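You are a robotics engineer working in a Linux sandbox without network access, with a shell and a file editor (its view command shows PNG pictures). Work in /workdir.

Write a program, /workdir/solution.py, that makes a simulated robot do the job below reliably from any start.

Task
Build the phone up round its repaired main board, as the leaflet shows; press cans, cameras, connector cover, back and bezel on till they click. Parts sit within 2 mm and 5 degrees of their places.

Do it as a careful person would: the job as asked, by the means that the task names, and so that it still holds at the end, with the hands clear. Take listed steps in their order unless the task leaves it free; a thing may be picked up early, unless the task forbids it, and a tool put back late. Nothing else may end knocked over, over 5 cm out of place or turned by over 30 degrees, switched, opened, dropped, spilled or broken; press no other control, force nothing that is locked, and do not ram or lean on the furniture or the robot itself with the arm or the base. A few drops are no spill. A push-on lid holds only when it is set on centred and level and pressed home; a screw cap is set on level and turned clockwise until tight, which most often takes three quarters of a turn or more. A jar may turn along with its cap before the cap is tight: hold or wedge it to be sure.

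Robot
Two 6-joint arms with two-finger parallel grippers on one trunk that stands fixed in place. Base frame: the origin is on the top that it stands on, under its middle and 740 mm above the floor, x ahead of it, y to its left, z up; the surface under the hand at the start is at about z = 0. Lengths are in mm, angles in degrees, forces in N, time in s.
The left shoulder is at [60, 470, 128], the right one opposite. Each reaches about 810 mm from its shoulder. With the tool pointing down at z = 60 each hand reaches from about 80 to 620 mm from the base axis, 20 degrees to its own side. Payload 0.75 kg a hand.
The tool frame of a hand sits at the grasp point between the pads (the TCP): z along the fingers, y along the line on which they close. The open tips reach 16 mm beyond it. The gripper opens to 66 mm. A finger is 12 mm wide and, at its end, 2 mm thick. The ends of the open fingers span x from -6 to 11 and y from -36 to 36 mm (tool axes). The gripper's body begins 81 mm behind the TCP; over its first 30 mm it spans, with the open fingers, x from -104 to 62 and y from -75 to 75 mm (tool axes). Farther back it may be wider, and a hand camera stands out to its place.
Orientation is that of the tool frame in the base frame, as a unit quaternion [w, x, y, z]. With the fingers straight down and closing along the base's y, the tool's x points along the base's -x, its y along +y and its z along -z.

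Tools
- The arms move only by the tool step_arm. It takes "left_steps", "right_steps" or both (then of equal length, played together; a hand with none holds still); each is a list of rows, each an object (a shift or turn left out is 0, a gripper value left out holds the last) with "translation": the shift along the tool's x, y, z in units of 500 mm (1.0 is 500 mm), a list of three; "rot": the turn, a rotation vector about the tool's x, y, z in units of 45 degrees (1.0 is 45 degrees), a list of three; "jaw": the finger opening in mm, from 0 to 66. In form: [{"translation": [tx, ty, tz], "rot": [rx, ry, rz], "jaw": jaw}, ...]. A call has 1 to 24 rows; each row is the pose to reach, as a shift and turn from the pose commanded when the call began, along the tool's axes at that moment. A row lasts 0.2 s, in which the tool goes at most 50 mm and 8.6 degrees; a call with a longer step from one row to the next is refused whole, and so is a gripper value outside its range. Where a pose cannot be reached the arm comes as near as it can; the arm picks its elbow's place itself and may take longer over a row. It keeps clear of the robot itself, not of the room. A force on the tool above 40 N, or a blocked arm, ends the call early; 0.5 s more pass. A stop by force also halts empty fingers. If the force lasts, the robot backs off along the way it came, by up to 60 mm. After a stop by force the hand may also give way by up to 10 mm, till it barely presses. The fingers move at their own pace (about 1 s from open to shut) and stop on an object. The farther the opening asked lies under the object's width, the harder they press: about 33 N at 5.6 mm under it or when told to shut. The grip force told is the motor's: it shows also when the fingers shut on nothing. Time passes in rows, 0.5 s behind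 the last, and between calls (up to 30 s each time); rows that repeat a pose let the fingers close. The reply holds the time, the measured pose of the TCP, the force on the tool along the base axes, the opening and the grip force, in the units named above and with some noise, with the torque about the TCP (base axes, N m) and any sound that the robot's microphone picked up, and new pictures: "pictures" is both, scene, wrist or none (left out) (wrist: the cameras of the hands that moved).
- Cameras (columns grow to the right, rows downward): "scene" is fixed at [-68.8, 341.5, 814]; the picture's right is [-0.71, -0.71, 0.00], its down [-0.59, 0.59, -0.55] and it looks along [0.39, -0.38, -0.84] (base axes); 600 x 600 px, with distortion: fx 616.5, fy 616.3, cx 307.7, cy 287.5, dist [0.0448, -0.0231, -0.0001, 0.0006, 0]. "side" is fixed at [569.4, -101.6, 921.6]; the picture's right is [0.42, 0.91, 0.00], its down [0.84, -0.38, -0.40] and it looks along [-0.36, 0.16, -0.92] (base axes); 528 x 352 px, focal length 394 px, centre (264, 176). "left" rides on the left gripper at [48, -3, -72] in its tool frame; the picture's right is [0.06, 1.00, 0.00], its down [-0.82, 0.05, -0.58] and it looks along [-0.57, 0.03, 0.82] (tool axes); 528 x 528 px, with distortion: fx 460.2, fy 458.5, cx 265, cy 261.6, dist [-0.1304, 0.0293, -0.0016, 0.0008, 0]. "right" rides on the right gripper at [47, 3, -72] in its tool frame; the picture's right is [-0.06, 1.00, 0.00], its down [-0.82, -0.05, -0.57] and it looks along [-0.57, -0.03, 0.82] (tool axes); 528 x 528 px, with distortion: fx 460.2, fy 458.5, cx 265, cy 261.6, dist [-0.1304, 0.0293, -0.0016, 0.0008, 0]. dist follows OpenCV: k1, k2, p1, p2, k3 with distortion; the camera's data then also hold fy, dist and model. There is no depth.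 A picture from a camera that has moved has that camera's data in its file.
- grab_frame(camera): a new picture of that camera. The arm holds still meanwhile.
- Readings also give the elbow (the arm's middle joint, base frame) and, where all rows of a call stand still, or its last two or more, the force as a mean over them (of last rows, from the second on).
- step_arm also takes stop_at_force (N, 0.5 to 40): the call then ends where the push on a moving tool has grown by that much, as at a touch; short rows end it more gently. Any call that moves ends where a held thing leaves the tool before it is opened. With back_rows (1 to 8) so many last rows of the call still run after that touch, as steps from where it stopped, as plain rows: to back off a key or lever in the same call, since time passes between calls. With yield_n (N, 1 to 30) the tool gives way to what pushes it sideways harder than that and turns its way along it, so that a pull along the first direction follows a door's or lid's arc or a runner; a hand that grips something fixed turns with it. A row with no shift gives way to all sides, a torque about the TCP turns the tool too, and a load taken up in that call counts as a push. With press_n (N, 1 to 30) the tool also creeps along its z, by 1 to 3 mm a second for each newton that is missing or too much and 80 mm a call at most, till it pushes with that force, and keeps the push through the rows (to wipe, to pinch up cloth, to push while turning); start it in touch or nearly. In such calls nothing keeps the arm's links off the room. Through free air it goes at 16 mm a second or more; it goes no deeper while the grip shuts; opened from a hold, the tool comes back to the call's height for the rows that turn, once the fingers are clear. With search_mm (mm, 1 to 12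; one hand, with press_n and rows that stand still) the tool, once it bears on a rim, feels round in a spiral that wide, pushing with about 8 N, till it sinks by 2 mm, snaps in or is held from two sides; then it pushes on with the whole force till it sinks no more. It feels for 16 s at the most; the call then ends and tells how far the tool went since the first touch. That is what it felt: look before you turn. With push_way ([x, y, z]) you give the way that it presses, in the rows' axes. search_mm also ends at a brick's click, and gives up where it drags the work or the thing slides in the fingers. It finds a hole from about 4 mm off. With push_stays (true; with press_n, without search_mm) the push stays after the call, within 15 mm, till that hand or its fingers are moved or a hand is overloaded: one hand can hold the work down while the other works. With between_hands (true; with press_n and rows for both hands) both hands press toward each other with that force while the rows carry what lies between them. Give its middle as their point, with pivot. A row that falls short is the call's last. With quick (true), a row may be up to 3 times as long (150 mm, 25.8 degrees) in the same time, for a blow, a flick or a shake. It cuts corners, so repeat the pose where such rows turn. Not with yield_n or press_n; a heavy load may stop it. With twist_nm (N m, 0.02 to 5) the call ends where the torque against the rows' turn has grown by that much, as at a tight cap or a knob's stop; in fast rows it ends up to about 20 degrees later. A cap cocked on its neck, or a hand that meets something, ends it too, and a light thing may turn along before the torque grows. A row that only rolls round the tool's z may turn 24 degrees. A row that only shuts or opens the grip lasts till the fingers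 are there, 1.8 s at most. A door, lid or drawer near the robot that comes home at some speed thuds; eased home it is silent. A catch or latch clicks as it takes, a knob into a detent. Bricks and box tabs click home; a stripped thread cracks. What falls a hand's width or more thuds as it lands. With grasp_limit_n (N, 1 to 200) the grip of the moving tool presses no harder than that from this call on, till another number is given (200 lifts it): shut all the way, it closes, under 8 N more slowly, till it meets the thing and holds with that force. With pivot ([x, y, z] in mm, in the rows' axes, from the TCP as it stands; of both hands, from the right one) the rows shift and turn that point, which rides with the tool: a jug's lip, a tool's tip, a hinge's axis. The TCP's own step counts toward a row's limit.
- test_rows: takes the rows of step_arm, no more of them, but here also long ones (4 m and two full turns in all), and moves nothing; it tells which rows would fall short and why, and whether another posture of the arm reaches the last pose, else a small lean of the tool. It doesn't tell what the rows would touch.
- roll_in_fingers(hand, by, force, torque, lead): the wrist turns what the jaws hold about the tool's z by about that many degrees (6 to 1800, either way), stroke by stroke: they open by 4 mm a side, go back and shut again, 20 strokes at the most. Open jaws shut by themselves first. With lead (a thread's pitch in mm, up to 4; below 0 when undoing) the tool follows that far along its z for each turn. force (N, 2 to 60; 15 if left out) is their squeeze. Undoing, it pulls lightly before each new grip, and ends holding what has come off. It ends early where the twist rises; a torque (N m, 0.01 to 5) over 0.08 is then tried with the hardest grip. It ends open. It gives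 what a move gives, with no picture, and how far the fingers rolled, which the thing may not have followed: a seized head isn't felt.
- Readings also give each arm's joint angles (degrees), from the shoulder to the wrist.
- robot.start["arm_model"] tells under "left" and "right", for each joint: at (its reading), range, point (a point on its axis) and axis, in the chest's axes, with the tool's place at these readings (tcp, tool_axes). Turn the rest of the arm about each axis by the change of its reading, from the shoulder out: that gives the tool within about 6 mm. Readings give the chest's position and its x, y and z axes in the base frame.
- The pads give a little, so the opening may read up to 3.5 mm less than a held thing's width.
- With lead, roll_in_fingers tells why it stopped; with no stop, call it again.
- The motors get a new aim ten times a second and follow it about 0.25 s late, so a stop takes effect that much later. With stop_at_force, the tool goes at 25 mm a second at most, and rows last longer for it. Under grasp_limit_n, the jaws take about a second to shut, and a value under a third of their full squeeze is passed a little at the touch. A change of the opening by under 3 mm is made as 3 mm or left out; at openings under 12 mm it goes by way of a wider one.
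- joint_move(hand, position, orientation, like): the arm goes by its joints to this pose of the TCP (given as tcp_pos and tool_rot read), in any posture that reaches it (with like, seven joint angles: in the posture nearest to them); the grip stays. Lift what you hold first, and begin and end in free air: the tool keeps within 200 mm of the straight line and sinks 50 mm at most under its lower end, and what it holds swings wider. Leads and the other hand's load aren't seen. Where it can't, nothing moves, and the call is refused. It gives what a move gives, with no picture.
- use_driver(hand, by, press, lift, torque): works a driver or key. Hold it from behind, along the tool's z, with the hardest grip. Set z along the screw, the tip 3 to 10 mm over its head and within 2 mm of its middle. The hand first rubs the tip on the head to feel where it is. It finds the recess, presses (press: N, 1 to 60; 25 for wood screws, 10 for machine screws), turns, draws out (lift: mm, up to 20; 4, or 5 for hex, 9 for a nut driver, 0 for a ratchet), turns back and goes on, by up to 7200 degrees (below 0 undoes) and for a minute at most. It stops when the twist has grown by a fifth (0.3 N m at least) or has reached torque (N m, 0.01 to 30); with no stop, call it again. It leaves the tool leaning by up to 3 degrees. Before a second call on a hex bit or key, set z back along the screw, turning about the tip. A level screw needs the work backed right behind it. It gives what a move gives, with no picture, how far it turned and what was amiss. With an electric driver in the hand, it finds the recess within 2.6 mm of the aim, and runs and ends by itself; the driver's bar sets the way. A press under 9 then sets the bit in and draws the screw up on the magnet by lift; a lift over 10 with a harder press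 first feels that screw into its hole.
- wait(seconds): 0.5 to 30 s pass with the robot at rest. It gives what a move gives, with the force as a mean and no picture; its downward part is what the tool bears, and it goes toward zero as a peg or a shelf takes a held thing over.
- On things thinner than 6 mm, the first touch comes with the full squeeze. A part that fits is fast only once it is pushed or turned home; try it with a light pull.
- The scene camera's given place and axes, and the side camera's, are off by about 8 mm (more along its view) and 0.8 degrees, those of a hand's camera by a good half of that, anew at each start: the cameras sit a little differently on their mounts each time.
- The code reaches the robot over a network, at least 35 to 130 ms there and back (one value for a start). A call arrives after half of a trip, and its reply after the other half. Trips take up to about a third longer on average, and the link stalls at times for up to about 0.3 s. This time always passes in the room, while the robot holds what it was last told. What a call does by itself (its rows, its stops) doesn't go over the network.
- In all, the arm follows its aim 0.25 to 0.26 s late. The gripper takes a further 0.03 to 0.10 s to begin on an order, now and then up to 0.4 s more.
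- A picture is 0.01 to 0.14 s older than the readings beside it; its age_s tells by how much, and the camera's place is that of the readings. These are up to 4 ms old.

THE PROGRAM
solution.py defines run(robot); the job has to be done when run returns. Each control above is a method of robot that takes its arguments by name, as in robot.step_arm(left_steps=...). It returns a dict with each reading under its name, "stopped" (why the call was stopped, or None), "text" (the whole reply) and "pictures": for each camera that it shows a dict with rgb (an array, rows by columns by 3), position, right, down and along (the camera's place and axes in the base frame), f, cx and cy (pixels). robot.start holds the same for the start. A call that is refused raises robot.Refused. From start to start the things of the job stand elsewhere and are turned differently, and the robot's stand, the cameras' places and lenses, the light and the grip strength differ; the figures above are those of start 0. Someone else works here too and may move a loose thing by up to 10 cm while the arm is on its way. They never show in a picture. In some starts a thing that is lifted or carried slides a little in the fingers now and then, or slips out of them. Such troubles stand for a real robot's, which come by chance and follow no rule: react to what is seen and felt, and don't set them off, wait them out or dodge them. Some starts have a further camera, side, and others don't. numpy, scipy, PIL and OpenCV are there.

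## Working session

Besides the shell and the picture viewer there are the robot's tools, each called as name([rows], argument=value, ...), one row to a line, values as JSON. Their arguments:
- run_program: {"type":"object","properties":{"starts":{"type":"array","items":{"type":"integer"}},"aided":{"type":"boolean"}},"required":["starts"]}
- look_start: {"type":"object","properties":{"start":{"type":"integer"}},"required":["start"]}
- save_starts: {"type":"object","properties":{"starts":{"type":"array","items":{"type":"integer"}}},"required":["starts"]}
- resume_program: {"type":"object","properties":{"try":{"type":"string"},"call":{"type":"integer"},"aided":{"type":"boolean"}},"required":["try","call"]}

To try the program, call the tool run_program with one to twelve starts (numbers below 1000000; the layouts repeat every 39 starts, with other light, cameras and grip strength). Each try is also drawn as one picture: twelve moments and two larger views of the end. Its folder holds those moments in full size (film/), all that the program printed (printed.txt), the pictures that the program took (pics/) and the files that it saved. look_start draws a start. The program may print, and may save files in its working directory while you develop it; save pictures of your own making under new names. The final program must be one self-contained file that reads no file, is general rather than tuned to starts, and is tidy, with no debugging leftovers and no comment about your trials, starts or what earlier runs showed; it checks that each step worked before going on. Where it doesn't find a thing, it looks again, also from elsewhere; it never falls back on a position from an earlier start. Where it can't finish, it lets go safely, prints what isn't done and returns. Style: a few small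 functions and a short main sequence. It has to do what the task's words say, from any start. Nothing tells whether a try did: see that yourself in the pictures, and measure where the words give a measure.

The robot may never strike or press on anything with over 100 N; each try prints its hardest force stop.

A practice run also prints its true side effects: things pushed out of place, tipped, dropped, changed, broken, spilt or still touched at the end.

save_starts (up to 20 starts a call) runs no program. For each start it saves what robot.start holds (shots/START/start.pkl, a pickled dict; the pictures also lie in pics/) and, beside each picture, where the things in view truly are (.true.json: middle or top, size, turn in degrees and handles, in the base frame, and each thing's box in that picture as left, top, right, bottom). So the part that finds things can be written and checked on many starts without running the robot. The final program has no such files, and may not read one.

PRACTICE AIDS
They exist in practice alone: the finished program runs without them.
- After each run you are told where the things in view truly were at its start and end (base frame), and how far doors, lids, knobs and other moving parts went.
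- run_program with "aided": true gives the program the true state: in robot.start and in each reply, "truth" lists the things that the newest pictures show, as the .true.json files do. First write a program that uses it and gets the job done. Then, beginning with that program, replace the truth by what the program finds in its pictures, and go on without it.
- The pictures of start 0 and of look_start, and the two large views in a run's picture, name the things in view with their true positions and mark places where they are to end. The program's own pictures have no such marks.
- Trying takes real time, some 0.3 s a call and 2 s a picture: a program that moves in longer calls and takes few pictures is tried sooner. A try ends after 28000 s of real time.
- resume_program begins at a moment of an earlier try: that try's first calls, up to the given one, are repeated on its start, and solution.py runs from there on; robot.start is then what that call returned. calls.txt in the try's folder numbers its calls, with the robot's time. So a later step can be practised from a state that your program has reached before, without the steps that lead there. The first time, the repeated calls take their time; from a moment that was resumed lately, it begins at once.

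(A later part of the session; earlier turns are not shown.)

run_program(starts=[2,4,5,9,11,13,15,17], aided=true)

```text
start 2: the program ran to its end; ended at 1652 s after 1072 calls; force stops 9, the hardest at 52 N; side effects: none; picture: runs/062_start2/film.png
truly, at the start (base frame, mm): repaired main board middle [119.0, 145.0, 16.0], turned -68.0 degrees; phone earpiece middle [262.0, 113.0, 15.0], turned -68.0 degrees; coin motor middle [149.0, 71.0, 15.0], turned -68.0 degrees; loudspeaker box middle [280.0, 215.0, 16.0], turned -68.0 degrees; small charging board middle [306.0, 150.0, 15.0], turned -68.0 degrees; flat phone battery middle [258.0, -213.0, 15.0], turned -105.0 degrees; charging coil plate middle [335.0, -234.0, 13.0], turned -105.0 degrees; sim card carrier middle [420.0, -245.0, 15.0], turned -105.0 degrees; large shield can middle [176.0, 179.0, 14.0], turned -68.0 degrees; small shield can middle [193.0, 137.0, 14.0], turned -68.0 degrees; connector cover middle [211.0, 93.0, 14.0], turned -68.0 degrees; large camera middle [227.0, 199.0, 15.0], turned -68.0 degrees; small camera middle [244.0, 158.0, 15.0], turned -68.0 degrees; teal phone back middle [281.0, -318.0, 14.0], turned -105.0 degrees; camera bezel middle [406.0, -315.0, 14.0], turned -105.0 degrees; open phone frame middle [308.0, -50.0, 27.0], turned -90.0 degrees
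truly, at the end (base frame, mm): repaired main board middle [119.0, 145.0, 16.0], turned -68.0 degrees; phone earpiece middle [262.0, 113.0, 15.0], turned -68.0 degrees; coin motor middle [149.0, 71.0, 15.0], turned -68.0 degrees; loudspeaker box middle [280.0, 215.0, 16.0], turned -68.0 degrees; small charging board middle [306.0, 150.0, 15.0], turned -68.0 degrees; flat phone battery middle [302.0, -50.0, 27.0], turned -90.0 degrees; charging coil plate middle [302.0, -50.0, 30.0], turned -90.0 degrees; sim card carrier middle [422.0, -242.0, 15.0], turned -105.0 degrees; large shield can middle [176.0, 179.0, 14.0], turned -68.0 degrees; small shield can middle [193.0, 137.0, 14.0], turned -68.0 degrees; connector cover middle [211.0, 93.0, 14.0], turned -68.0 degrees; large camera middle [227.0, 199.0, 15.0], turned -68.0 degrees; small camera middle [244.0, 158.0, 15.0], turned -68.0 degrees; teal phone back middle [347.0, -109.0, 16.0], turned -90.0 degrees; camera bezel middle [404.0, -300.0, 10.0], turned -105.0 degrees; wide parts board middle [324.0, -280.0, 7.0], turned -105.0 degrees
m after the stop)
confirm back True [ 311. -113.   15.] -> [ 316.4 -112.7   15. ] tilt 29 t=907
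way_out back [22.41 37.87] at [ 316. -113.   15.   23.   23.  -88.] purchase -0.3
back: stopped in row 2 (right hand): the force on the tool passed its limit at 47 N (the readings are from after the stop)
confirm back True [ 316. -113.   15.] -> [ 320.4 -112.9   15. ] tilt 29 t=992
back: the back cannot be gripped where it lies
confirm back True [ 320. -113.   15.] -> [ 320.4 -113.    15. ] tilt 29 t=1026
way_out back [18.31 31.  ] at [ 320. -113.   15.   23.   23.  -88.] purchase -0.3
back: stopped in row 2 (right hand): the force on the tool passed its limit at 43 N (the readings are from after the stop)
confirm back True [ 320. -114.   15.] -> [ 325.4 -113.4   15.3] tilt 28 t=1140
way_out back [18.33 30.98] at [ 325. -113.   15.   22.   22.  -89.] purchase -0.3
back: stopped in row 2 (right hand): the force on the tool passed its limit at 42 N (the readings are from after the stop)
confirm back True [ 325. -113.   16.] -> [ 330.2 -113.5   15.3] tilt 29 t=1231
way_out back [18.34 30.98] at [ 330. -114.   15.   23.   23.  -88.] purchase 0.1
back: stopped in row 2 (right hand): the force on the tool passed its limit at 46 N (the readings are from after the stop)
confirm back True [ 330. -113.   15.] -> [ 335.5 -113.6   15.1] tilt 28 t=1315
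back: the back cannot be gripped where it lies
confirm back True [ 336. -114.   15.] -> [ 335.4 -113.8   15.3] tilt 28 t=1350
way_out back [ 0.32 32.  ] at [ 335. -114.   15.   22.   22.  -89.] purchase -0.2
back: stopped in row 2 (right hand): the force on the tool passed its limit at 47 N (the readings are from after the stop)
confirm back True [ 335. -114.   15.] -> [ 338.6 -113.8   15.3] tilt 28 t=1443
way_out back [ 0.32 32.  ] at [ 339. -114.   15.   22.   22.  -89.] purchase -0.2
back: stopped in row 2 (right hand): the force on the tool passed its limit at 50 N (the readings are from after the stop)
confirm back True [ 339. -114.   16.] -> [ 342.2 -113.9   15.2] tilt 28 t=1547
way_out back [ 0.33 32.  ] at [ 342. -114.   15.   22.   22.  -89.] purchase -0.3
back: stopped in row 2 (right hand): the force on the tool passed its limit at 46 N (the readings are from after the stop)
confirm back True [ 342. -114.   15.] -> [ 346.5 -113.9   15. ] tilt 29 t=1643
back: the back cannot be gripped where it lies
FAILED back the back would not go in [([347.0, -109.0, 16.0], -90.0, 29)]
Not done, as the back would not go in: back

start 4: the program ran to its end; ended at 1719 s after 1124 calls; force stops 0; side effects: none; picture: runs/062_start4/film.png
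truly, at the start (base frame, mm): repaired main board middle [163.0, 141.0, 16.0], turned -78.0 degrees; phone earpiece middle [298.0, 85.0, 15.0], turned -78.0 degrees; coin motor middle [180.0, 63.0, 15.0], turned -78.0 degrees; loudspeaker box middle [333.0, 183.0, 16.0], turned -78.0 degrees; small charging board middle [348.0, 114.0, 15.0], turned -78.0 degrees; flat phone battery middle [164.0, -175.0, 15.0], turned -87.0 degrees; charging coil plate middle [244.0, -171.0, 13.0], turned -87.0 degrees; sim card carrier middle [328.0, -155.0, 15.0], turned -87.0 degrees; large shield can middle [225.0, 164.0, 14.0], turned -78.0 degrees; small shield can middle [234.0, 120.0, 14.0], turned -78.0 degrees; connector cover middle [244.0, 73.0, 14.0], turned -78.0 degrees; large camera middle [278.0, 176.0, 15.0], turned -78.0 degrees; small camera middle [288.0, 132.0, 15.0], turned -78.0 degrees; teal phone back middle [219.0, -267.0, 14.0], turned -87.0 degrees; camera bezel middle [337.0, -227.0, 14.0], turned -87.0 degrees; open phone frame middle [308.0, -50.0, 27.0], turned -90.0 degrees
truly, at the end (base frame, mm): repaired main board middle [163.0, 141.0, 16.0], turned -78.0 degrees; coin motor middle [180.0, 63.0, 15.0], turned -78.0 degrees; loudspeaker box middle [333.0, 183.0, 16.0], turned -78.0 degrees; small charging board middle [348.0, 114.0, 15.0], turned -78.0 degrees; flat phone battery middle [301.0, -50.0, 27.0], turned -90.0 degrees; charging coil plate middle [301.0, -50.0, 30.0], turned -90.0 degrees; sim card carrier middle [320.0, -228.0, 11.0], turned -81.0 degrees; large shield can middle [225.0, 164.0, 14.0], turned -78.0 degrees; small shield can middle [234.0, 120.0, 14.0], turned -78.0 degrees; connector cover middle [244.0, 73.0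, 14.0], turned -78.0 degrees; large camera middle [278.0, 176.0, 15.0], turned -78.0 degrees; teal phone back middle [308.0, -50.0, 32.0], turned -90.0 degrees; camera bezel middle [335.0, -241.0, 14.0], turned -81.0 degrees; black spacer middle [293.0, -527.0, 10.0], turned -90.0 degrees; wide parts board middle [245.0, -232.0, 7.0], turned -88.0 degrees; thumb nut middle [341.0, -527.0, 12.0], turned -90.0 degrees
[ 266.1 -148.8    8.2] tilt 15 t=864
way_out back [  3.56 -31.8 ] at [ 266. -149.    8.  -12.  -12.  -83.] purchase 0.2
confirm back True [ 266. -167.   13.] -> [ 266.3 -166.7   12.5] tilt 16 t=938
shoved back right [ 266. -167.   12.  -11.  -13.  -86.] [([271.0, -162.0, 14.0], -86.0, 16)] t=938
way_out back [  0.81 -11.97] at [ 266. -167.   12.  -11.  -13.  -86.] purchase -0.2
confirm back True [ 266. -179.   13.] -> [ 265.8 -179.4   13.1] tilt 0 t=994
shoved back right [ 266. -179.   13.    0.   -0.  -87.] [([271.0, -175.0, 14.0], -87.0, 0)] t=994
DROP back 0.37 t=1027 [([283.0, -132.0, 12.0], -88.0, 5)]
back: dropped
confirm back True [ 278. -137.   11.] -> [ 278.  -136.7   10.8] tilt 5 t=1071
way_out back [-16.    -0.35] at [ 278. -137.   11.   -4.   -4.  -89.] purchase 0.7
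confirm back True [ 262. -138.   10.] -> [ 262.1 -137.9   10.7] tilt 5 t=1135
shoved back right [ 262. -138.   11.   -4.   -4.  -88.] [([267.0, -134.0, 12.0], -88.0, 5)] t=1135
way_out back [8.   0.27] at [ 262. -138.   11.   -4.   -4.  -88.] purchase 0.6
confirm back True [ 264. -136.    8.] -> [ 264.5 -136.     7.8] tilt 1 t=1189
shoved back right [ 265. -136.    8.    0.    1.  -88.] [([269.0, -132.0, 8.0], -88.0, 3)] t=1189
way_out back [-7.99 -0.32] at [ 265. -136.    8.    0.    1.  -88.] purchase 1.0
confirm back True [ 256. -137.    8.] -> [ 256.5 -136.4    7.7] tilt 1 t=1241
shoved back right [ 256. -136.    8.    1.    1.  -87.] [([261.0, -132.0, 8.0], -87.0, 3)] t=1241
grip back right [ -0.   -54.15  -1.14] yaw 90 lean 0 frame
back: stopped in row 5 (right hand): the held thing left the tool
confirm back True [ 255. -135.    8.] -> [ 254.9 -135.     7.5] tilt 1 t=1336
grip back right [ -0.   -54.15  -2.16] yaw -90 lean 0 frame
regrip back 31.5 [12.31  2.5   2.19]
regrip back 54.2 [2.02 0.07 1.41]
back: the back is not where it should be
confirm back True [ 253. -125.    8.] -> [ 253.3 -120.2    7.4] tilt 3 t=1455
way_out back [ -8.84 -13.33] at [ 253. -120.    7.    2.    2.  -94.] purchase 0.8
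confirm back True [ 250. -125.    9.] -> [ 250.8 -124.7    8.2] tilt 1 t=1518
shoved back right [ 251. -125.    8.   -0.    1.  -92.] [([257.0, -123.0, 8.0], -92.0, 3)] t=1518
grip back right [ -0.   -54.15  -2.26] yaw -90 lean 0 frame
back: stopped in row 5 (right hand): the held thing left the tool
confirm back True [301. -51.  32.] -> [301.3 -51.4  31.6] tilt 0 t=1605
regrip back 63.9 [ 0.52  0.44 -0.31]
regrip back 61.2 [0.74 1.13 0.27]
DONE back t=1714
The phone is built up.

start 5: the program ran to its end; ended at 1126 s after 752 calls; force stops 0; side effects: none; picture: runs/062_start5/film.png
truly, at the start (base frame, mm): repaired main board middle [215.0, 150.0, 16.0], turned -91.0 degrees; phone earpiece middle [334.0, 66.0, 15.0], turned -91.0 degrees; coin motor middle [214.0, 70.0, 15.0], turned -91.0 degrees; loudspeaker box middle [390.0, 153.0, 16.0], turned -91.0 degrees; small charging board middle [390.0, 83.0, 15.0], turned -91.0 degrees; flat phone battery middle [167.0, -189.0, 15.0], turned -81.0 degrees; charging coil plate middle [246.0, -177.0, 13.0], turned -81.0 degrees; sim card carrier middle [328.0, -151.0, 15.0], turned -81.0 degrees; large shield can middle [280.0, 159.0, 14.0], turned -91.0 degrees; small shield can middle [280.0, 114.0, 14.0], turned -91.0 degrees; connector cover middle [279.0, 66.0, 14.0], turned -91.0 degrees; large camera middle [335.0, 159.0, 15.0], turned -91.0 degrees; small camera middle [335.0, 114.0, 15.0], turned -91.0 degrees; teal phone back middle [232.0, -275.0, 14.0], turned -81.0 degrees; camera bezel middle [345.0, -222.0, 14.0], turned -81.0 degrees; open phone frame middle [308.0, -50.0, 27.0], turned -90.0 degrees
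truly, at the end (base frame, mm): repaired main board middle [215.0, 150.0, 16.0], turned -91.0 degrees; phone earpiece middle [334.0, 66.0, 15.0], turned -91.0 degrees; coin motor middle [214.0, 70.0, 15.0], turned -91.0 degrees; loudspeaker box middle [390.0, 153.0, 16.0], turned -91.0 degrees; small charging board middle [390.0, 83.0, 15.0], turned -91.0 degrees; flat phone battery middle [301.0, -51.0, 27.0], turned -90.0 degrees; charging coil plate middle [301.0, -51.0, 30.0], turned -90.0 degrees; sim card carrier middle [327.0, -153.0, 15.0], turned -85.0 degrees; large shield can middle [280.0, 159.0, 14.0], turned -91.0 degrees; small shield can middle [280.0, 114.0, 14.0], turned -91.0 degrees; connector cover middle [279.0, 66.0, 14.0], turned -91.0 degrees; large camera middle [335.0, 159.0, 15.0], turned -91.0 degrees; small camera middle [335.0, 114.0, 15.0], turned -91.0 degrees; teal phone back middle [308.0, -50.0, 32.0], turned -90.0 degrees; camera bezel middle [345.0, -229.0, 14.0], turned -81.0 degrees; black spacer middle [293.0, -527.0, 10.0], turned -90.0 degrees
DONE battery t=110
DROP coil plate 0.41 t=149 [([269.0, -125.0, 7.0], -84.0, 4)]
coil plate: dropped
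confirm coil plate True [ 269. -128.    6.] -> [ 268.9 -127.7    6.5] tilt 4 t=178
grip coil plate left [ 0.    0.   -2.14] yaw 180 lean 20 frame
regrip coil plate 51.2 [-2.32 -0.3   2.  ]
regrip coil plate 51.2 [-2.14 -0.06  0.24]
regrip coil plate 51.2 [-0.21 -0.    0.62]
coil plate: the coil plate was not gripped
confirm coil plate True [ 270. -130.    7.] -> [ 270.  -129.5    6.5] tilt 3 t=325
grip coil plate right [-10.74   0.    -4.58] yaw -0 lean 0 frame
DROP coil plate 0.19 t=360 [([279.0, -111.0, 17.0], -86.0, 23)]
coil plate: dropped
confirm coil plate True [ 279. -112.   16.] -> [ 278.9 -112.1   15.9] tilt 23 t=390
DONE coil plate t=460
DROP back 0.21 t=501 [([248.0, -233.0, 11.0], -82.0, 9)]
back: dropped
confirm back True [ 247. -234.    9.] -> [ 246.8 -234.3    9.4] tilt 9 t=530
way_out back [  4.31 -31.71] at [ 247. -234.    9.   -6.   -7.  -82.] purchase 0.2
confirm back True [ 249. -262.   12.] -> [ 248.7 -262.1   12.9] tilt 11 t=599
shoved back right [ 249. -262.   13.   -8.   -9.  -85.] [([250.0, -260.0, 14.0], -85.0, 12)] t=599
grip back right [ 0.   0.  -1.4] yaw -90 lean 0 frame
DROP back 0.24 t=640 [([262.0, -211.0, 15.0], -85.0, 2)]
back: dropped
confirm back True [ 261. -213.   14.] -> [ 260.6 -213.3   13.8] tilt 2 t=704
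back: stopped in row 8 (right hand): the held thing left the tool
confirm back True [ 263. -214.   13.] -> [ 262.9 -214.1   13.9] tilt 2 t=799
DROP back 0.15 t=835 [([270.0, -191.0, 15.0], -86.0, 6)]
back: dropped
confirm back True [ 270. -192.   14.] -> [ 269.4 -192.3   14.3] tilt 5 t=899
regrip back 31.1 [-0.78  0.45  5.59]
back: the back is not where it should be
confirm back False [ 272. -196.   14.] -> [ 272.2 -195.9   13.5] tilt 6 t=1023
confirm back True [ 267. -174.   13.] -> [ 267.  -173.7   15.6] tilt 3 t=1037
DONE back t=1122
The phone is built up.

start 9: the program ran to its end; ended at 579 s after 341 calls; force stops 0; side effects: none; picture: runs/062_start9/film.png
truly, at the start (base frame, mm): repaired main board middle [178.0, 158.0, 16.0], turned -86.0 degrees; phone earpiece middle [304.0, 84.0, 15.0], turned -86.0 degrees; coin motor middle [184.0, 79.0, 15.0], turned -86.0 degrees; loudspeaker box middle [353.0, 175.0, 16.0], turned -86.0 degrees; small charging board middle [357.0, 106.0, 15.0], turned -86.0 degrees; flat phone battery middle [156.0, -174.0, 15.0], turned -91.0 degrees; charging coil plate middle [236.0, -175.0, 13.0], turned -91.0 degrees; sim card carrier middle [321.0, -164.0, 15.0], turned -91.0 degrees; large shield can middle [243.0, 173.0, 14.0], turned -86.0 degrees; small shield can middle [246.0, 128.0, 14.0], turned -86.0 degrees; connector cover middle [249.0, 80.0, 14.0], turned -86.0 degrees; large camera middle [297.0, 177.0, 15.0], turned -86.0 degrees; small camera middle [301.0, 132.0, 15.0], turned -86.0 degrees; teal phone back middle [205.0, -269.0, 14.0], turned -91.0 degrees; camera bezel middle [325.0, -236.0, 14.0], turned -91.0 degrees; open phone frame middle [308.0, -50.0, 27.0], turned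 -90.0 degrees
truly, at the end (base frame, mm): repaired main board middle [178.0, 158.0, 16.0], turned -86.0 degrees; phone earpiece middle [304.0, 84.0, 15.0], turned -86.0 degrees; coin motor middle [184.0, 79.0, 15.0], turned -86.0 degrees; loudspeaker box middle [353.0, 175.0, 16.0], turned -86.0 degrees; small charging board middle [357.0, 106.0, 15.0], turned -86.0 degrees; flat phone battery middle [302.0, -50.0, 27.0], turned -90.0 degrees; charging coil plate middle [302.0, -50.0, 30.0], turned -90.0 degrees; sim card carrier middle [321.0, -169.0, 15.0], turned -92.0 degrees; large shield can middle [243.0, 173.0, 14.0], turned -86.0 degrees; small shield can middle [246.0, 128.0, 14.0], turned -86.0 degrees; connector cover middle [249.0, 80.0, 14.0], turned -86.0 degrees; large camera middle [297.0, 177.0, 15.0], turned -86.0 degrees; small camera middle [301.0, 132.0, 15.0], turned -86.0 degrees; teal phone back middle [250.0, -173.0, 15.0], turned -92.0 degrees; camera bezel middle [325.0, -237.0, 14.0], turned -91.0 degrees; black spacer middle [293.0, -527.0, 10.0], turned -90.0 degrees
DONE battery t=117
DROP coil plate 0.52 t=168 [([273.0, -111.0, 17.0], -85.0, 20)]
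coil plate: dropped
confirm coil plate True [ 273. -112.   15.] -> [ 272.9 -111.9   15.9] tilt 20 t=197
grip coil plate right [10.74 -0.   -4.51] yaw -0 lean 0 frame
regrip coil plate 51.2 [-0.54  0.03  0.62]
DROP coil plate 0.23 t=278 [([274.0, -107.0, 15.0], -91.0, 32)]
coil plate: dropped
confirm coil plate True [ 274. -108.   14.] -> [ 273.6 -108.1   13.7] tilt 32 t=308
grip coil plate right [ 0.    0.   -4.35] yaw -0 lean 0 frame
DONE coil plate t=370
DROP back 0.45 t=411 [([250.0, -173.0, 15.0], -92.0, 2)]
back: dropped
confirm back False [ 251. -175.   14.] -> [ 250.7 -173.8   13.6] tilt 1 t=445
confirm back False [ 250. -175.   14.] -> [ 250.4 -173.7   13.6] tilt 2 t=450
confirm back False [ 251. -174.   13.] -> [ 250.5 -173.5   13.5] tilt 2 t=464
confirm back False [ 250. -174.   14.] -> [ 250.4 -173.6   13.6] tilt 2 t=469
confirm back False [ 251. -175.   14.] -> [ 250.7 -173.6   13.4] tilt 2 t=491
confirm back False [ 250. -175.   14.] -> [ 250.5 -173.9   14.1] tilt 2 t=496
confirm back False [ 251. -174.   13.] -> [ 250.9 -173.6   13.1] tilt 2 t=517
confirm back False [ 251. -174.   13.] -> [ 250.8 -173.6   13.3] tilt 2 t=522
FAILED back the back was not found [([250.0, -173.0, 15.0], -92.0, 2)]
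Not done, as the back was not found: back

start 11: the program ran to its end; ended at 694 s after 426 calls; force stops 0; side effects: none; picture: runs/062_start11/film.png
truly, at the start (base frame, mm): repaired main board middle [149.0, 185.0, 16.0], turned -101.0 degrees; phone earpiece middle [252.0, 81.0, 15.0], turned -101.0 degrees; coin motor middle [134.0, 106.0, 15.0], turned -101.0 degrees; loudspeaker box middle [322.0, 157.0, 16.0], turned -101.0 degrees; small charging board middle [309.0, 88.0, 15.0], turned -101.0 degrees; flat phone battery middle [216.0, -198.0, 15.0], turned -78.0 degrees; charging coil plate middle [294.0, -181.0, 13.0], turned -78.0 degrees; sim card carrier middle [374.0, -151.0, 15.0], turned -78.0 degrees; large shield can middle [215.0, 182.0, 14.0], turned -101.0 degrees; small shield can middle [207.0, 138.0, 14.0], turned -101.0 degrees; connector cover middle [198.0, 91.0, 14.0], turned -101.0 degrees; large camera middle [269.0, 172.0, 15.0], turned -101.0 degrees; small camera middle [261.0, 128.0, 15.0], turned -101.0 degrees; teal phone back middle [285.0, -280.0, 14.0], turned -78.0 degrees; camera bezel middle [395.0, -221.0, 14.0], turned -78.0 degrees; open phone frame middle [308.0, -50.0, 27.0], turned -90.0 degrees
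truly, at the end (base frame, mm): repaired main board middle [149.0, 185.0, 16.0], turned -101.0 degrees; phone earpiece middle [252.0, 81.0, 15.0], turned -101.0 degrees; coin motor middle [134.0, 106.0, 15.0], turned -101.0 degrees; loudspeaker box middle [322.0, 157.0, 16.0], turned -101.0 degrees; small charging board middle [309.0, 88.0, 15.0], turned -101.0 degrees; flat phone battery middle [301.0, -50.0, 27.0], turned -90.0 degrees; charging coil plate middle [288.0, -129.0, 7.0], turned 101.0 degrees; sim card carrier middle [379.0, -151.0, 15.0], turned -93.0 degrees; large shield can middle [215.0, 182.0, 14.0], turned -101.0 degrees; small shield can middle [207.0, 138.0, 14.0], turned -101.0 degrees; connector cover middle [198.0, 91.0, 14.0], turned -101.0 degrees; large camera middle [269.0, 172.0, 15.0], turned -101.0 degrees; small camera middle [261.0, 128.0, 15.0], turned -101.0 degrees; teal phone back middle [308.0, -50.0, 32.0], turned -90.0 degrees; camera bezel middle [390.0, -211.0, 11.0], turned -78.0 degrees; black spacer middle [293.0, -527.0, 10.0], turned -90.0 degrees
DONE battery t=123
DROP coil plate 0.12 t=168 [([287.0, -129.0, 7.0], 101.0, 177)]
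coil plate: dropped
FAILED coil plate the coil plate was not found [([287.0, -129.0, 7.0], 101.0, 177)]
DROP back 0.31 t=306 [([290.0, -210.0, 12.0], -83.0, 10)]
back: dropped
confirm back True [ 289. -214.   12.] -> [ 289.1 -214.    11.5] tilt 10 t=339
grip back right [ -0.   -28.88  -1.25] yaw -90 lean 0 frame
regrip back 59.8 [-0.14 -0.02  0.34]
regrip back 20.2 [-3.03  2.12  4.72]
back: the back is not where it should be
confirm back True [ 289. -216.   11.] -> [ 290.7 -204.4   12.9] tilt 10 t=467
grip back right [ 0.    0.   -1.99] yaw -90 lean 0 frame
DROP back 0.14 t=504 [([293.0, -172.0, 14.0], -88.0, 0)]
back: dropped
confirm back True [ 292. -177.   13.] -> [ 291.7 -176.8   12.9] tilt 0 t=535
DROP back 0.17 t=568 [([294.0, -153.0, 13.0], -87.0, 7)]
back: dropped
confirm back True [ 294. -157.   12.] -> [ 293.4 -157.3   11.6] tilt 6 t=600
DONE back t=689
The phone is built up.

start 13: the program ran to its end; ended at 691 s after 437 calls; force stops 0; side effects: none; picture: runs/062_start13/film.png
truly, at the start (base frame, mm): repaired main board middle [188.0, 224.0, 16.0], turned -101.0 degrees; phone earpiece middle [290.0, 120.0, 15.0], turned -101.0 degrees; coin motor middle [173.0, 145.0, 15.0], turned -101.0 degrees; loudspeaker box middle [361.0, 196.0, 16.0], turned -101.0 degrees; small charging board middle [348.0, 127.0, 15.0], turned -101.0 degrees; flat phone battery middle [142.0, -173.0, 15.0], turned -86.0 degrees; charging coil plate middle [222.0, -168.0, 13.0], turned -86.0 degrees; sim card carrier middle [306.0, -150.0, 15.0], turned -86.0 degrees; large shield can middle [254.0, 221.0, 14.0], turned -101.0 degrees; small shield can middle [245.0, 177.0, 14.0], turned -101.0 degrees; connector cover middle [236.0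, 130.0, 14.0], turned -101.0 degrees; large camera middle [308.0, 211.0, 15.0], turned -101.0 degrees; small camera middle [299.0, 167.0, 15.0], turned -101.0 degrees; teal phone back middle [198.0, -264.0, 14.0], turned -86.0 degrees; camera bezel middle [316.0, -221.0, 14.0], turned -86.0 degrees; open phone frame middle [308.0, -50.0, 27.0], turned -90.0 degrees
truly, at the end (base frame, mm): repaired main board middle [188.0, 224.0, 16.0], turned -101.0 degrees; phone earpiece middle [290.0, 120.0, 15.0], turned -101.0 degrees; coin motor middle [173.0, 145.0, 15.0], turned -101.0 degrees; loudspeaker box middle [361.0, 196.0, 16.0], turned -101.0 degrees; small charging board middle [348.0, 127.0, 15.0], turned -101.0 degrees; flat phone battery middle [301.0, -50.0, 27.0], turned -90.0 degrees; charging coil plate middle [301.0, -51.0, 30.0], turned -90.0 degrees; sim card carrier middle [306.0, -151.0, 15.0], turned -86.0 degrees; large shield can middle [254.0, 221.0, 14.0], turned -101.0 degrees; small shield can middle [245.0, 177.0, 14.0], turned -101.0 degrees; connector cover middle [236.0, 130.0, 14.0], turned -101.0 degrees; large camera middle [308.0, 211.0, 15.0], turned -101.0 degrees; small camera middle [299.0, 167.0, 15.0], turned -101.0 degrees; teal phone back middle [308.0, -50.0, 32.0], turned -90.0 degrees; camera bezel middle [315.0, -222.0, 14.0], turned -86.0 degrees; black spacer middle [293.0, -527.0, 10.0], turned -90.0 degrees
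DONE battery t=106
DROP coil plate 0.21 t=147 [([241.0, -132.0, 12.0], -66.0, 6)]
coil plate: dropped
confirm coil plate True [ 238. -132.   11.] -> [ 238.3 -132.2   11.2] tilt 5 t=175
grip coil plate right [ 0.   0.  -5.2] yaw -0 lean 0 frame
DROP coil plate 0.18 t=213 [([251.0, -119.0, 11.0], -70.0, 6)]
coil plate: dropped
confirm coil plate True [ 249. -120.    9.] -> [ 248.3 -119.8   10. ] tilt 5 t=241
grip coil plate right [10.74 -0.   -2.36] yaw -0 lean 0 frame
DONE coil plate t=299
DROP back 0.12 t=341 [([211.0, -238.0, 13.0], -84.0, 12)]
back: dropped
confirm back True [ 209. -239.   11.] -> [ 208.8 -239.2   11.5] tilt 11 t=373
way_out back [  1.81 -15.9 ] at [ 209. -239.   11.   -8.   -9.  -83.] purchase 0.9
confirm back True [ 209. -255.   13.] -> [ 209.  -254.7   12.9] tilt 0 t=426
shoved back right [ 209. -255.   13.    0.    0.  -85.] [([211.0, -254.0, 14.0], -86.0, 0)] t=426
DROP back 0.11 t=457 [([222.0, -241.0, 13.0], -87.0, 13)]
back: dropped
confirm back True [ 219. -242.   12.] -> [ 219.2 -241.6   11.9] tilt 13 t=487
way_out back [  0.79 -11.97] at [ 219. -242.   12.   -9.  -10.  -86.] purchase 0.5
confirm back True [ 219. -255.   13.] -> [ 219.4 -254.7   12.8] tilt 0 t=536
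shoved back right [ 219. -255.   13.   -0.    0.  -88.] [([222.0, -255.0, 14.0], -89.0, 0)] t=536
DROP back 0.09 t=568 [([229.0, -236.0, 15.0], -89.0, 1)]
back: dropped
confirm back True [ 226. -237.   14.] -> [ 226.  -236.3   13.9] tilt 1 t=600
DONE back t=687
The phone is built up.

start 15: the program ran to its end; ended at 699 s after 463 calls; force stops 0; side effects: none; picture: runs/062_start15/film.png
truly, at the start (base frame, mm): repaired main board middle [196.0, 154.0, 16.0], turned -70.0 degrees; phone earpiece middle [337.0, 118.0, 15.0], turned -70.0 degrees; coin motor middle [224.0, 79.0, 15.0], turned -70.0 degrees; loudspeaker box middle [358.0, 220.0, 16.0], turned -70.0 degrees; small charging board middle [383.0, 154.0, 15.0], turned -70.0 degrees; flat phone battery middle [230.0, -158.0, 15.0], turned -96.0 degrees; charging coil plate middle [309.0, -167.0, 13.0], turned -96.0 degrees; sim card carrier middle [395.0, -165.0, 15.0], turned -96.0 degrees; large shield can middle [254.0, 186.0, 14.0], turned -70.0 degrees; small shield can middle [269.0, 144.0, 14.0], turned -70.0 degrees; connector cover middle [286.0, 99.0, 14.0], turned -70.0 degrees; large camera middle [305.0, 205.0, 15.0], turned -70.0 degrees; small camera middle [321.0, 163.0, 15.0], turned -70.0 degrees; teal phone back middle [269.0, -258.0, 14.0], turned -96.0 degrees; camera bezel middle [392.0, -237.0, 14.0], turned -96.0 degrees; open phone frame middle [308.0, -50.0, 27.0], turned -90.0 degrees
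truly, at the end (base frame, mm): repaired main board middle [196.0, 154.0, 16.0], turned -70.0 degrees; phone earpiece middle [337.0, 118.0, 15.0], turned -70.0 degrees; coin motor middle [224.0, 79.0, 15.0], turned -70.0 degrees; loudspeaker box middle [358.0, 220.0, 16.0], turned -70.0 degrees; small charging board middle [383.0, 154.0, 15.0], turned -70.0 degrees; flat phone battery middle [301.0, -51.0, 27.0], turned -89.0 degrees; charging coil plate middle [301.0, -50.0, 30.0], turned -90.0 degrees; sim card carrier middle [395.0, -166.0, 15.0], turned -97.0 degrees; large shield can middle [254.0, 186.0, 14.0], turned -70.0 degrees; small shield can middle [269.0, 144.0, 14.0], turned -70.0 degrees; connector cover middle [286.0, 99.0, 14.0], turned -70.0 degrees; large camera middle [305.0, 205.0, 15.0], turned -70.0 degrees; small camera middle [321.0, 163.0, 15.0], turned -70.0 degrees; teal phone back middle [308.0, -50.0, 32.0], turned -90.0 degrees; camera bezel middle [392.0, -237.0, 14.0], turned -96.0 degrees; black spacer middle [293.0, -527.0, 10.0], turned -90.0 degrees
DONE battery t=112
DROP coil plate 0.29 t=168 [([318.0, -139.0, 10.0], -68.0, 16)]
coil plate: dropped
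confirm coil plate True [ 321. -140.    9.] -> [ 320.9 -139.8    9.2] tilt 15 t=196
grip coil plate right [20.14 -0.   -3.2 ] yaw -0 lean 0 frame
coil plate: stopped in row 7 (right hand): the held thing left the tool
confirm coil plate True [ 327. -131.   11.] -> [ 327.2 -131.4   10.9] tilt 5 t=261
way_out coil plate [ -0.89 -27.99] at [ 327. -131.   11.   -5.   -2.  -62.] purchase 1.2
confirm coil plate True [ 324. -160.   13.] -> [ 324.5 -159.2   12.9] tilt 0 t=326
shoved coil plate right [ 325. -159.   13.   -0.   -0.  -64.] [([322.0, -159.0, 13.0], -64.0, 0)] t=326
DONE coil plate t=388
DROP back 0.11 t=431 [([273.0, -229.0, 12.0], -104.0, 9)]
back: dropped
confirm back True [ 276. -230.   11.] -> [ 276.  -229.1   10.8] tilt 9 t=462
grip back right [ 0.   28.88 -1.15] yaw -90 lean 0 frame
DROP back 0.16 t=495 [([279.0, -201.0, 11.0], -101.0, 9)]
back: dropped
confirm back True [ 282. -201.   10.] -> [ 281.7 -200.6   10.5] tilt 8 t=525
grip back right [ 0.    0.   -0.86] yaw -90 lean 0 frame
DROP back 0.45 t=571 [([303.0, -156.0, 14.0], -72.0, 0)]
back: dropped
confirm back True [ 306. -156.   13.] -> [ 305.6 -155.8   12.9] tilt 0 t=602
DONE back t=695
The phone is built up.

start 17: the program ran to its end; ended at 987 s after 664 calls; force stops 0; side effects: none; picture: runs/062_start17/film.png
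truly, at the start (base frame, mm): repaired main board middle [231.0, 229.0, 16.0], turned -115.0 degrees; phone earpiece middle [304.0, 103.0, 15.0], turned -115.0 degrees; coin motor middle [197.0, 157.0, 15.0], turned -115.0 degrees; loudspeaker box middle [392.0, 160.0, 16.0], turned -115.0 degrees; small charging board middle [362.0, 96.0, 15.0], turned -115.0 degrees; flat phone battery middle [246.0, -194.0, 15.0], turned -86.0 degrees; charging coil plate middle [326.0, -189.0, 13.0], turned -86.0 degrees; sim card carrier middle [410.0, -171.0, 15.0], turned -86.0 degrees; large shield can middle [294.0, 211.0, 14.0], turned -115.0 degrees; small shield can middle [275.0, 170.0, 14.0], turned -115.0 degrees; connector cover middle [255.0, 127.0, 14.0], turned -115.0 degrees; large camera middle [344.0, 187.0, 15.0], turned -115.0 degrees; small camera middle [325.0, 147.0, 15.0], turned -115.0 degrees; teal phone back middle [302.0, -286.0, 14.0], turned -86.0 degrees; camera bezel middle [420.0, -242.0, 14.0], turned -86.0 degrees; open phone frame middle [308.0, -50.0, 27.0], turned -90.0 degrees
truly, at the end (base frame, mm): repaired main board middle [231.0, 229.0, 16.0], turned -115.0 degrees; phone earpiece middle [304.0, 103.0, 15.0], turned -115.0 degrees; coin motor middle [197.0, 157.0, 15.0], turned -115.0 degrees; loudspeaker box middle [392.0, 160.0, 16.0], turned -115.0 degrees; small charging board middle [362.0, 96.0, 15.0], turned -115.0 degrees; flat phone battery middle [301.0, -50.0, 27.0], turned -90.0 degrees; charging coil plate middle [302.0, -51.0, 30.0], turned -90.0 degrees; sim card carrier middle [409.0, -168.0, 15.0], turned -86.0 degrees; large shield can middle [294.0, 211.0, 14.0], turned -115.0 degrees; small shield can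 middle [275.0, 170.0, 14.0], turned -115.0 degrees; connector cover middle [255.0, 127.0, 14.0], turned -115.0 degrees; large camera middle [344.0, 187.0, 15.0], turned -115.0 degrees; small camera middle [325.0, 147.0, 15.0], turned -115.0 degrees; teal phone back middle [305.0, -122.0, 8.0], turned -92.0 degrees; camera bezel middle [411.0, -226.0, 6.0], turned -84.0 degrees; black spacer middle [293.0, -527.0, 10.0], turned -90.0 degrees
right [ 306. -205.   13.    0.   -0.  -87.] [([306.0, -201.0, 14.0], -86.0, 0)] t=512
DROP back 0.32 t=551 [([302.0, -152.0, 9.0], -85.0, 15)]
back: dropped
confirm back True [ 304. -157.    9.] -> [ 304.4 -156.4    9.3] tilt 15 t=590
grip back right [ 0.    0.   -0.64] yaw -90 lean 0 frame
DROP back 0.33 t=646 [([305.0, -122.0, 8.0], -92.0, 4)]
back: dropped
confirm back True [ 306. -126.    8.] -> [ 306.4 -125.6    7.7] tilt 3 t=686
way_out back None at [ 306. -126.    8.    3.    3.  -93.] purchase -1.0
back: the back cannot be gripped where it lies
confirm back True [ 306. -125.    8.] -> [ 306.3 -124.7    7.3] tilt 3 t=720
way_out back None at [ 306. -125.    7.    2.    2.  -93.] purchase -8.7
back: the back cannot be gripped where it lies
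confirm back True [ 306. -124.    7.] -> [ 305.9 -124.1    7.3] tilt 3 t=753
way_out back None at [ 306. -124.    7.    3.    2.  -93.] purchase -1.2
back: the back cannot be gripped where it lies
confirm back True [ 306. -124.    7.] -> [ 305.9 -123.5    7.3] tilt 3 t=787
back: the back cannot be gripped where it lies
confirm back True [ 306. -123.    7.] -> [ 305.6 -123.2    7.5] tilt 3 t=820
way_out back None at [ 306. -123.    7.    3.    2.  -93.] purchase -1.2
back: the back cannot be gripped where it lies
confirm back True [ 306. -123.    7.] -> [ 305.6 -122.9    7.6] tilt 3 t=846
way_out back None at [ 306. -123.    8.    2.    2.  -93.] purchase -1.1
back: the back cannot be gripped where it lies
confirm back True [ 306. -123.    8.] -> [ 305.5 -122.8    7.5] tilt 3 t=873
way_out back None at [ 306. -123.    7.    3.    3.  -93.] purchase -1.0
back: the back cannot be gripped where it lies
confirm back True [ 305. -123.    7.] -> [ 305.5 -122.6    7.6] tilt 3 t=900
back: the back cannot be gripped where it lies
confirm back True [ 306. -123.    8.] -> [ 305.5 -122.4    7.6] tilt 3 t=925
way_out back None at [ 305. -122.    8.    3.    3.  -93.] purchase -1.0
back: the back cannot be gripped where it lies
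confirm back True [ 305. -122.    8.] -> [ 305.5 -122.3    7.6] tilt 3 t=952
way_out back None at [ 306. -122.    8.    3.    3.  -93.] purchase -0.8
back: the back cannot be gripped where it lies
confirm back True [ 306. -122.    8.] -> [ 305.5 -122.     7.5] tilt 3 t=977
way_out back None at [ 306. -122.    8.    2.    3.  -93.] purchase -1.2
back: the back cannot be gripped where it lies
FAILED back the back would not go in [([305.0, -122.0, 8.0], -92.0, 4)]
Not done, as the back would not go in: back
```

```bash
cd /workdir && grep -n -A14 "^DROP back" runs/062_start9/full.txt | tail -3; grep -B7 "^confirm back False" runs/062_start9/full.txt | grep -E " back  |confirm" | head -30
```

```text
351-  v069 frame            n1061 share 0.69 [ 0.12 -0.02 -0.01 -0.    0.   -0.06] sd [0.61 0.61 0.13 0.51] 0.3s g2
352-  v070 right mat        n 358 share 0.43 [ 0.48 -0.24 -0.1  -0.02 -0.06 -0.03] sd [0.49 0.42 0.44 0.1 ] 0.1s g2
353-  v071 right mat        n 239 share 0.60 [ 0.54  0.09 -0.1   0.02 -0.07 -0.04] sd [0.5  0.46 0.45 0.11] 0.1s g0
== confirm t=434 back right
  v073 back             n 298 share 0.64 [-0.15 -0.22 -0.09  0.09  0.23 -0.03] sd [1.78 1.78 0.8  5.  ] 0.4s g1
  v073 back             n 298 share 0.64 [-0.15 -0.23 -0.1   0.11  0.23 -0.03] sd [1.88 1.88 0.8  5.03] 0.5s g1
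  v074 back             n 278 share 0.60 [-0.54  0.16  0.   -0.15 -0.16  0.06] sd [0.25 0.38 0.56 0.26] 0.0s g1
  v074 back             n 278 share 0.62 [-0.62  0.14 -0.02 -0.02  0.06  0.06] sd [0.65 0.71 0.56 0.56] 0.1s g0
confirm back False [ 251. -175.   14.] -> [ 250.7 -173.8   13.6] tilt 1 t=445
== confirm t=445 back right
  v075 back             n 302 share 0.62 [-0.99 -0.01 -0.05 -0.1   0.38  0.08] sd [1.9  1.9  0.92 5.  ] 0.5s g2
  v075 back             n 302 share 0.62 [-1.   -0.01 -0.04 -0.09  0.31  0.07] sd [1.99 2.   0.92 5.03] 0.5s g0
  v076 back             n 278 share 0.62 [ 0.01  0.01 -0.04 -0.04  0.07  0.01] sd [0.2  0.38 0.62 0.28] 0.0s g0
  v076 back             n 278 share 0.62 [ 0.02  0.01 -0.04 -0.07  0.08  0.02] sd [0.63 0.71 0.62 0.57] 0.1s g0
confirm back False [ 250. -175.   14.] -> [ 250.4 -173.7   13.6] tilt 2 t=450
== confirm t=452 back right
  v078 back             n 300 share 0.63 [-0.04 -0.08  0.    0.04  0.47 -0.01] sd [1.8  1.8  0.82 5.  ] 0.4s g0
  v078 back             n 300 share 0.63 [-0.04 -0.07  0.01  0.    0.46  0.01] sd [1.89 1.9  0.82 5.03] 0.5s g0
  v079 back             n 278 share 0.62 [ 0.05 -0.04 -0.02  0.1   0.25 -0.01] sd [0.19 0.36 0.59 0.27] 0.0s g0
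  v079 back             n 278 share 0.62 [ 0.07 -0.04 -0.02  0.11  0.16  0.  ] sd [0.63 0.7  0.59 0.57] 0.1s g0
confirm back False [ 251. -174.   13.] -> [ 250.5 -173.5   13.5] tilt 2 t=464
== confirm t=464 back right
  v080 back             n 303 share 0.63 [ 0.01  0.01 -0.06 -0.2   0.19 -0.03] sd [1.92 1.92 0.94 5.  ] 0.4s g0
  v080 back             n 303 share 0.63 [ 0.01  0.02 -0.07 -0.22  0.17 -0.03] sd [2.01 2.01 0.94 5.03] 0.4s g0
  v081 back             n 278 share 0.62 [-0.02 -0.03 -0.06 -0.01  0.03  0.03] sd [0.19 0.36 0.64 0.27] 0.0s g0
  v081 back             n 278 share 0.62 [-0.01 -0.08 -0.02  0.04  0.05  0.04] sd [0.63 0.7  0.64 0.57] 0.1s g0
confirm back False [ 250. -174.   14.] -> [ 250.4 -173.6   13.6] tilt 2 t=469
== confirm t=480 back right
  v084 back             n 300 share 0.62 [-0.99 -0.51 -0.24  0.96 -0.52 -0.81] sd [1.92 1.92 0.94 5.  ] 0.5s g0
  v084 back             n 300 share 0.62 [-0.99 -0.52 -0.24  0.97 -0.52 -0.81] sd [2.01 2.01 0.94 5.03] 0.4s g0
  v085 back             n 278 share 0.61 [-0.07 -0.    0.06  0.13 -0.18 -0.08] sd [0.19 0.38 0.64 0.28] 0.0s g0
  v085 back             n 278 share 0.62 [-0.11  0.05  0.02  0.06 -0.09 -0.12] sd [0.63 0.71 0.64 0.57] 0.1s g0
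confirm back False [ 251. -175.   14.] -> [ 250.7 -173.6   13.4] tilt 2 t=491
```

```bash
cd /workdir && python3 dev/show.py 062_start9 2 0 0 1056 1056 0.55 73 74; sed -n 110,266p src/30_vision.py
```

```text
    def edges(self, body, T, scene, gleam):
        """The edge points of a body that should show in a scene, with the change of colour at each."""
        points, tangents = carry(T, body.points), body.tangents @ T[:3, :3].T
        shown = self.shows(self.pixels(points))
        points, aside = points[shown], self.aside(points[shown], tangents[shown])
        rays = np.r_[points + 1.3 * aside, points - 1.3 * aside] / np.tile(points[:, 2:], (2, 1))
        depth, colour = np.full(len(rays), np.inf), np.tile(np.array(TABLE, float), (len(rays), 1))
        for other, P in scene:
            d, c = other.cast(P, rays, gleam)
            colour[d < depth], depth = c[d < depth], np.minimum(d, depth)
        ahead, behind = colour.reshape(2, -1, 3)
        contrast = norm(unit(ahead) - unit(behind), axis=1) + np.abs(np.log(ahead.sum(1) / behind.sum(1)))
        good = (norm(ahead - behind, axis=1) > 22) & (contrast > .25)
        good &= np.abs(depth.reshape(2, -1).min(0) - points[:, 2]) < 1 + points[:, 2] / 150
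        return Edges(self, T, points[good], aside[good], (ahead - behind)[good])

    def aside(self, points, tangents):
        """A step of one pixel across each edge."""
        return unit(np.cross(points, tangents)) * points[:, 2:] / self.f[0]

    def spot(self, camera, pattern, middle, reach):
        """Poses at which a pattern may lie flat within reach of a point, each with its score."""
        filled = np.where(self.clear[..., None], self.rgb, np.median(self.rgb[::4, ::4], (0, 1))).astype(np.float32)
        filled = tints(cv2.GaussianBlur(filled, (0, 0), .4 * PLAN_CELL * self.f[0] / norm(camera[:3, 3] - middle)))
        spread, finds = int(reach / PLAN_CELL), []
        grid = lattice(np.array(pattern.shape[1::-1]) + 2 * spread, PLAN_CELL)
        for yaw in np.arange(-180, 180, 5):
            uv = self.pixels(carry(np.float32(inv(camera) @ flat(*middle, yaw)), grid))
            plan = cv2.remap(filled, np.float32(uv), None, cv2.INTER_LINEAR, borderMode=cv2.BORDER_REPLICATE)
            _, best, _, cell = cv2.minMaxLoc(cv2.matchTemplate(plan, pattern, cv2.TM_CCOEFF_NORMED))
            finds.append((best, flat(*middle, yaw) @ flat(*(np.array(cell) - spread) * PLAN_CELL)))
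        return [b for a, b, c in zip(finds[-1:] + finds, finds, finds[1:] + finds) if b[0] >= max(a[0], c[0])]


def ranked(scored):
    return sorted(scored, key=lambda pair: -pair[0])


def best_of(scored):
    return ranked(scored)[0][1]


def tints(rgb):
    """Brightness and two colour differences, which a change of light shifts but hardly stretches."""
    return np.log(rgb + 15) @ np.float32([[.1, .1, .1], [-1, 1, 0], [-.5, -.5, 1]]).T


def lattice(size, scale):
    x, y = ((np.arange(n) - (n - 1) / 2) * scale for n in size)
    return np.float32(np.dstack([*np.meshgrid(x, y), np.zeros(size[::-1])]))


def plan_of(things):
    """Bodies at their poses on the table, seen from straight above; the first is the largest."""
    size = (2 * (things[0][0].half + 5) / PLAN_CELL).astype(int)
    grid = lattice(3 * size, PLAN_CELL / 3)
    image = np.tile(np.float32(TABLE), (*grid.shape[:2], 1))
    for body, T in things:
        shape = body.at(carry(inv(T), grid)[..., :2])
        image[shape > 0] = body.colours[shape[shape > 0]]
    return tints(cv2.resize(cv2.GaussianBlur(image, (0, 0), 1.5), size, interpolation=cv2.INTER_AREA))


class Edges:
    """Edge points of one thing, in its own frame, to be matched to a picture."""

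    def __init__(self, view, T, points, aside, change):
        self.view, self.change = view, change
        self.points, self.aside = carry(inv(T), points), aside @ T[:3, :3]

    def project(self, T):
        """Places and normals in the picture, and how a twist of pose T shifts each edge along its normal."""
        def pixels(P):
            return self.view.pixels(carry(P, self.points))
        uv = pixels(T)
        normals = unit(self.view.pixels(carry(T, self.points + self.aside)) - uv)
        return uv, normals, np.stack([((pixels(T @ twist(e / 100)) - uv) * normals).sum(1) * 100
                                      for e in np.eye(6)], 1)

    def offsets(self, uv, normals, reach):
        """How far along its normal each edge truly lies, and a weight for that."""
        line = uv[:, None] + np.arange(-reach - 1, reach + 1.1, .5)[:, None] * normals[:, None]
        value = (self.view.sample(line) * unit(self.change)[:, None]).sum(2)
        slope = (value[:, 2:] - value[:, :-2]) * self.view.shows(line[:, 1:-1])
        steps = np.arange(-reach, reach + .1, .5)
        before, middle, after = slope[:, :-2], slope[:, 1:-1], slope[:, 2:]
        peaks = np.where((middle > before) & (middle >= after) & (before * after != 0), middle, 0)
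        best = (np.sqrt(peaks.clip(0)) * np.exp(-(steps / reach) ** 2 / 2)).argmax(1)
        a, b, c, peak = (x[np.arange(len(uv)), best] for x in (before, middle, after, peaks))
        fine = .25 * (a - c) / np.minimum(a - 2 * b + c, -1e-6)
        return steps[best] + fine.clip(-.3, .3), ((peak - 2) / 6).clip(0, 1)

    def scores(self, T, moves, blur):
        """For each twist of pose T, how well the colours on both sides of the edges match."""
        some = np.linspace(0, len(self.points) - 1, min(len(self.points), 150)).astype(int)
        points, aside, change = self.points[some], self.aside[some] * blur, self.change[some]
        turned = T[:3, :3] @ Rotation.from_rotvec(moves[:, 3:], degrees=True).as_matrix()
        uv = self.view.pixels(np.float32(np.r_[points + aside, points - aside]) @ np.float32(turned).mT
                              + np.float32(carry(T, moves[:, None, :3])))
        ahead, behind = np.split(self.view.sample(uv, blur / 2), 2, axis=1)
        along = ((ahead - behind) * unit(change)).sum(2)
        across = norm(ahead - behind - along[..., None] * unit(change), axis=2)
        seen = np.logical_and(*np.split(self.view.shows(uv), 2, axis=1))
        return (np.tanh(2 * (along - across * (along > 0)) / norm(change, axis=1).clip(40)) * seen).mean(1)

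    def search(self, T, doubt):
        """Coarse to fine, the twists of pose T that are worth refining."""
        random, J = np.random.default_rng(0), self.project(T)[2]
        scatter = np.sqrt(((J @ doubt) * J).sum(1).mean())
        if scatter < 1.2:
            return []

        def draw(cov, count):
            return random.normal(size=(count, 6)) @ np.linalg.cholesky(cov).T
        blur = np.clip(scatter / 3, 1.5, 7)
        moves = 1.3 * draw(doubt, int(np.clip(30 * scatter ** 2, 200, 3000)))
        for _ in range(2 if scatter < 4 else 5):
            odds = self.scores(T, moves, blur) - .002 * ((moves @ inv(doubt)) * moves).sum(1)
            best = moves[np.argsort(-odds)[:16]]
            near = inv(inv(doubt) + 6 * J.T @ J / len(J) / blur ** 2)
            moves, blur = np.r_[best, np.repeat(best, 20, 0) + draw(near, 320)], max(1.5, blur * .7)
        return best[[0, 3, 9]]

    def align(self, T, doubt, move, reaches):
        """Refine a twist of pose T by least squares."""
        prior = inv(doubt)
        for reach in reaches:
            uv, normals, J = self.project(T @ twist(move))
            (offset, weight), step = self.offsets(uv, normals, reach), np.zeros(6)
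            noise = EDGE_NOISE ** 2 * max(1, len(uv) / 150)
            for _ in range(4):
                miss = offset - J @ step
                w = weight / (1 + (4 * miss / reach) ** 2) ** 2 / noise
                information = J.T @ (J * w[:, None])
                step = solve(information + prior, J.T @ (w * offset) - prior @ move)
            move = move + step
        met = (weight > .1) * np.exp(-(miss / 1.2) ** 2)
        share = met.sum() / max(self.view.shows(uv).sum(), .6 * len(uv))
        return Fit(T @ twist(move), share, move, information, prior @ move)

    def fit(self, T, doubt):
        if len(self.points) < 12:
            return Fit(T, np.nan)
        fits = [self.align(T, doubt, move, (4, 3, 2)) for move in (np.zeros(6), *self.search(T, doubt))]
        best = max(fits, key=lambda fit: fit.share - .002 * fit.move @ fit.pull)
        return self.align(T, doubt, best.move, (2, 2))


@dataclass
class Fit:
    """A pose in a picture, the share of edges that met there, and how firmly and which way they pull on it."""
    pose: np.ndarray
    share: float
    move: np.ndarray = None
    information: np.ndarray = None
    pull: np.ndarray = None
```

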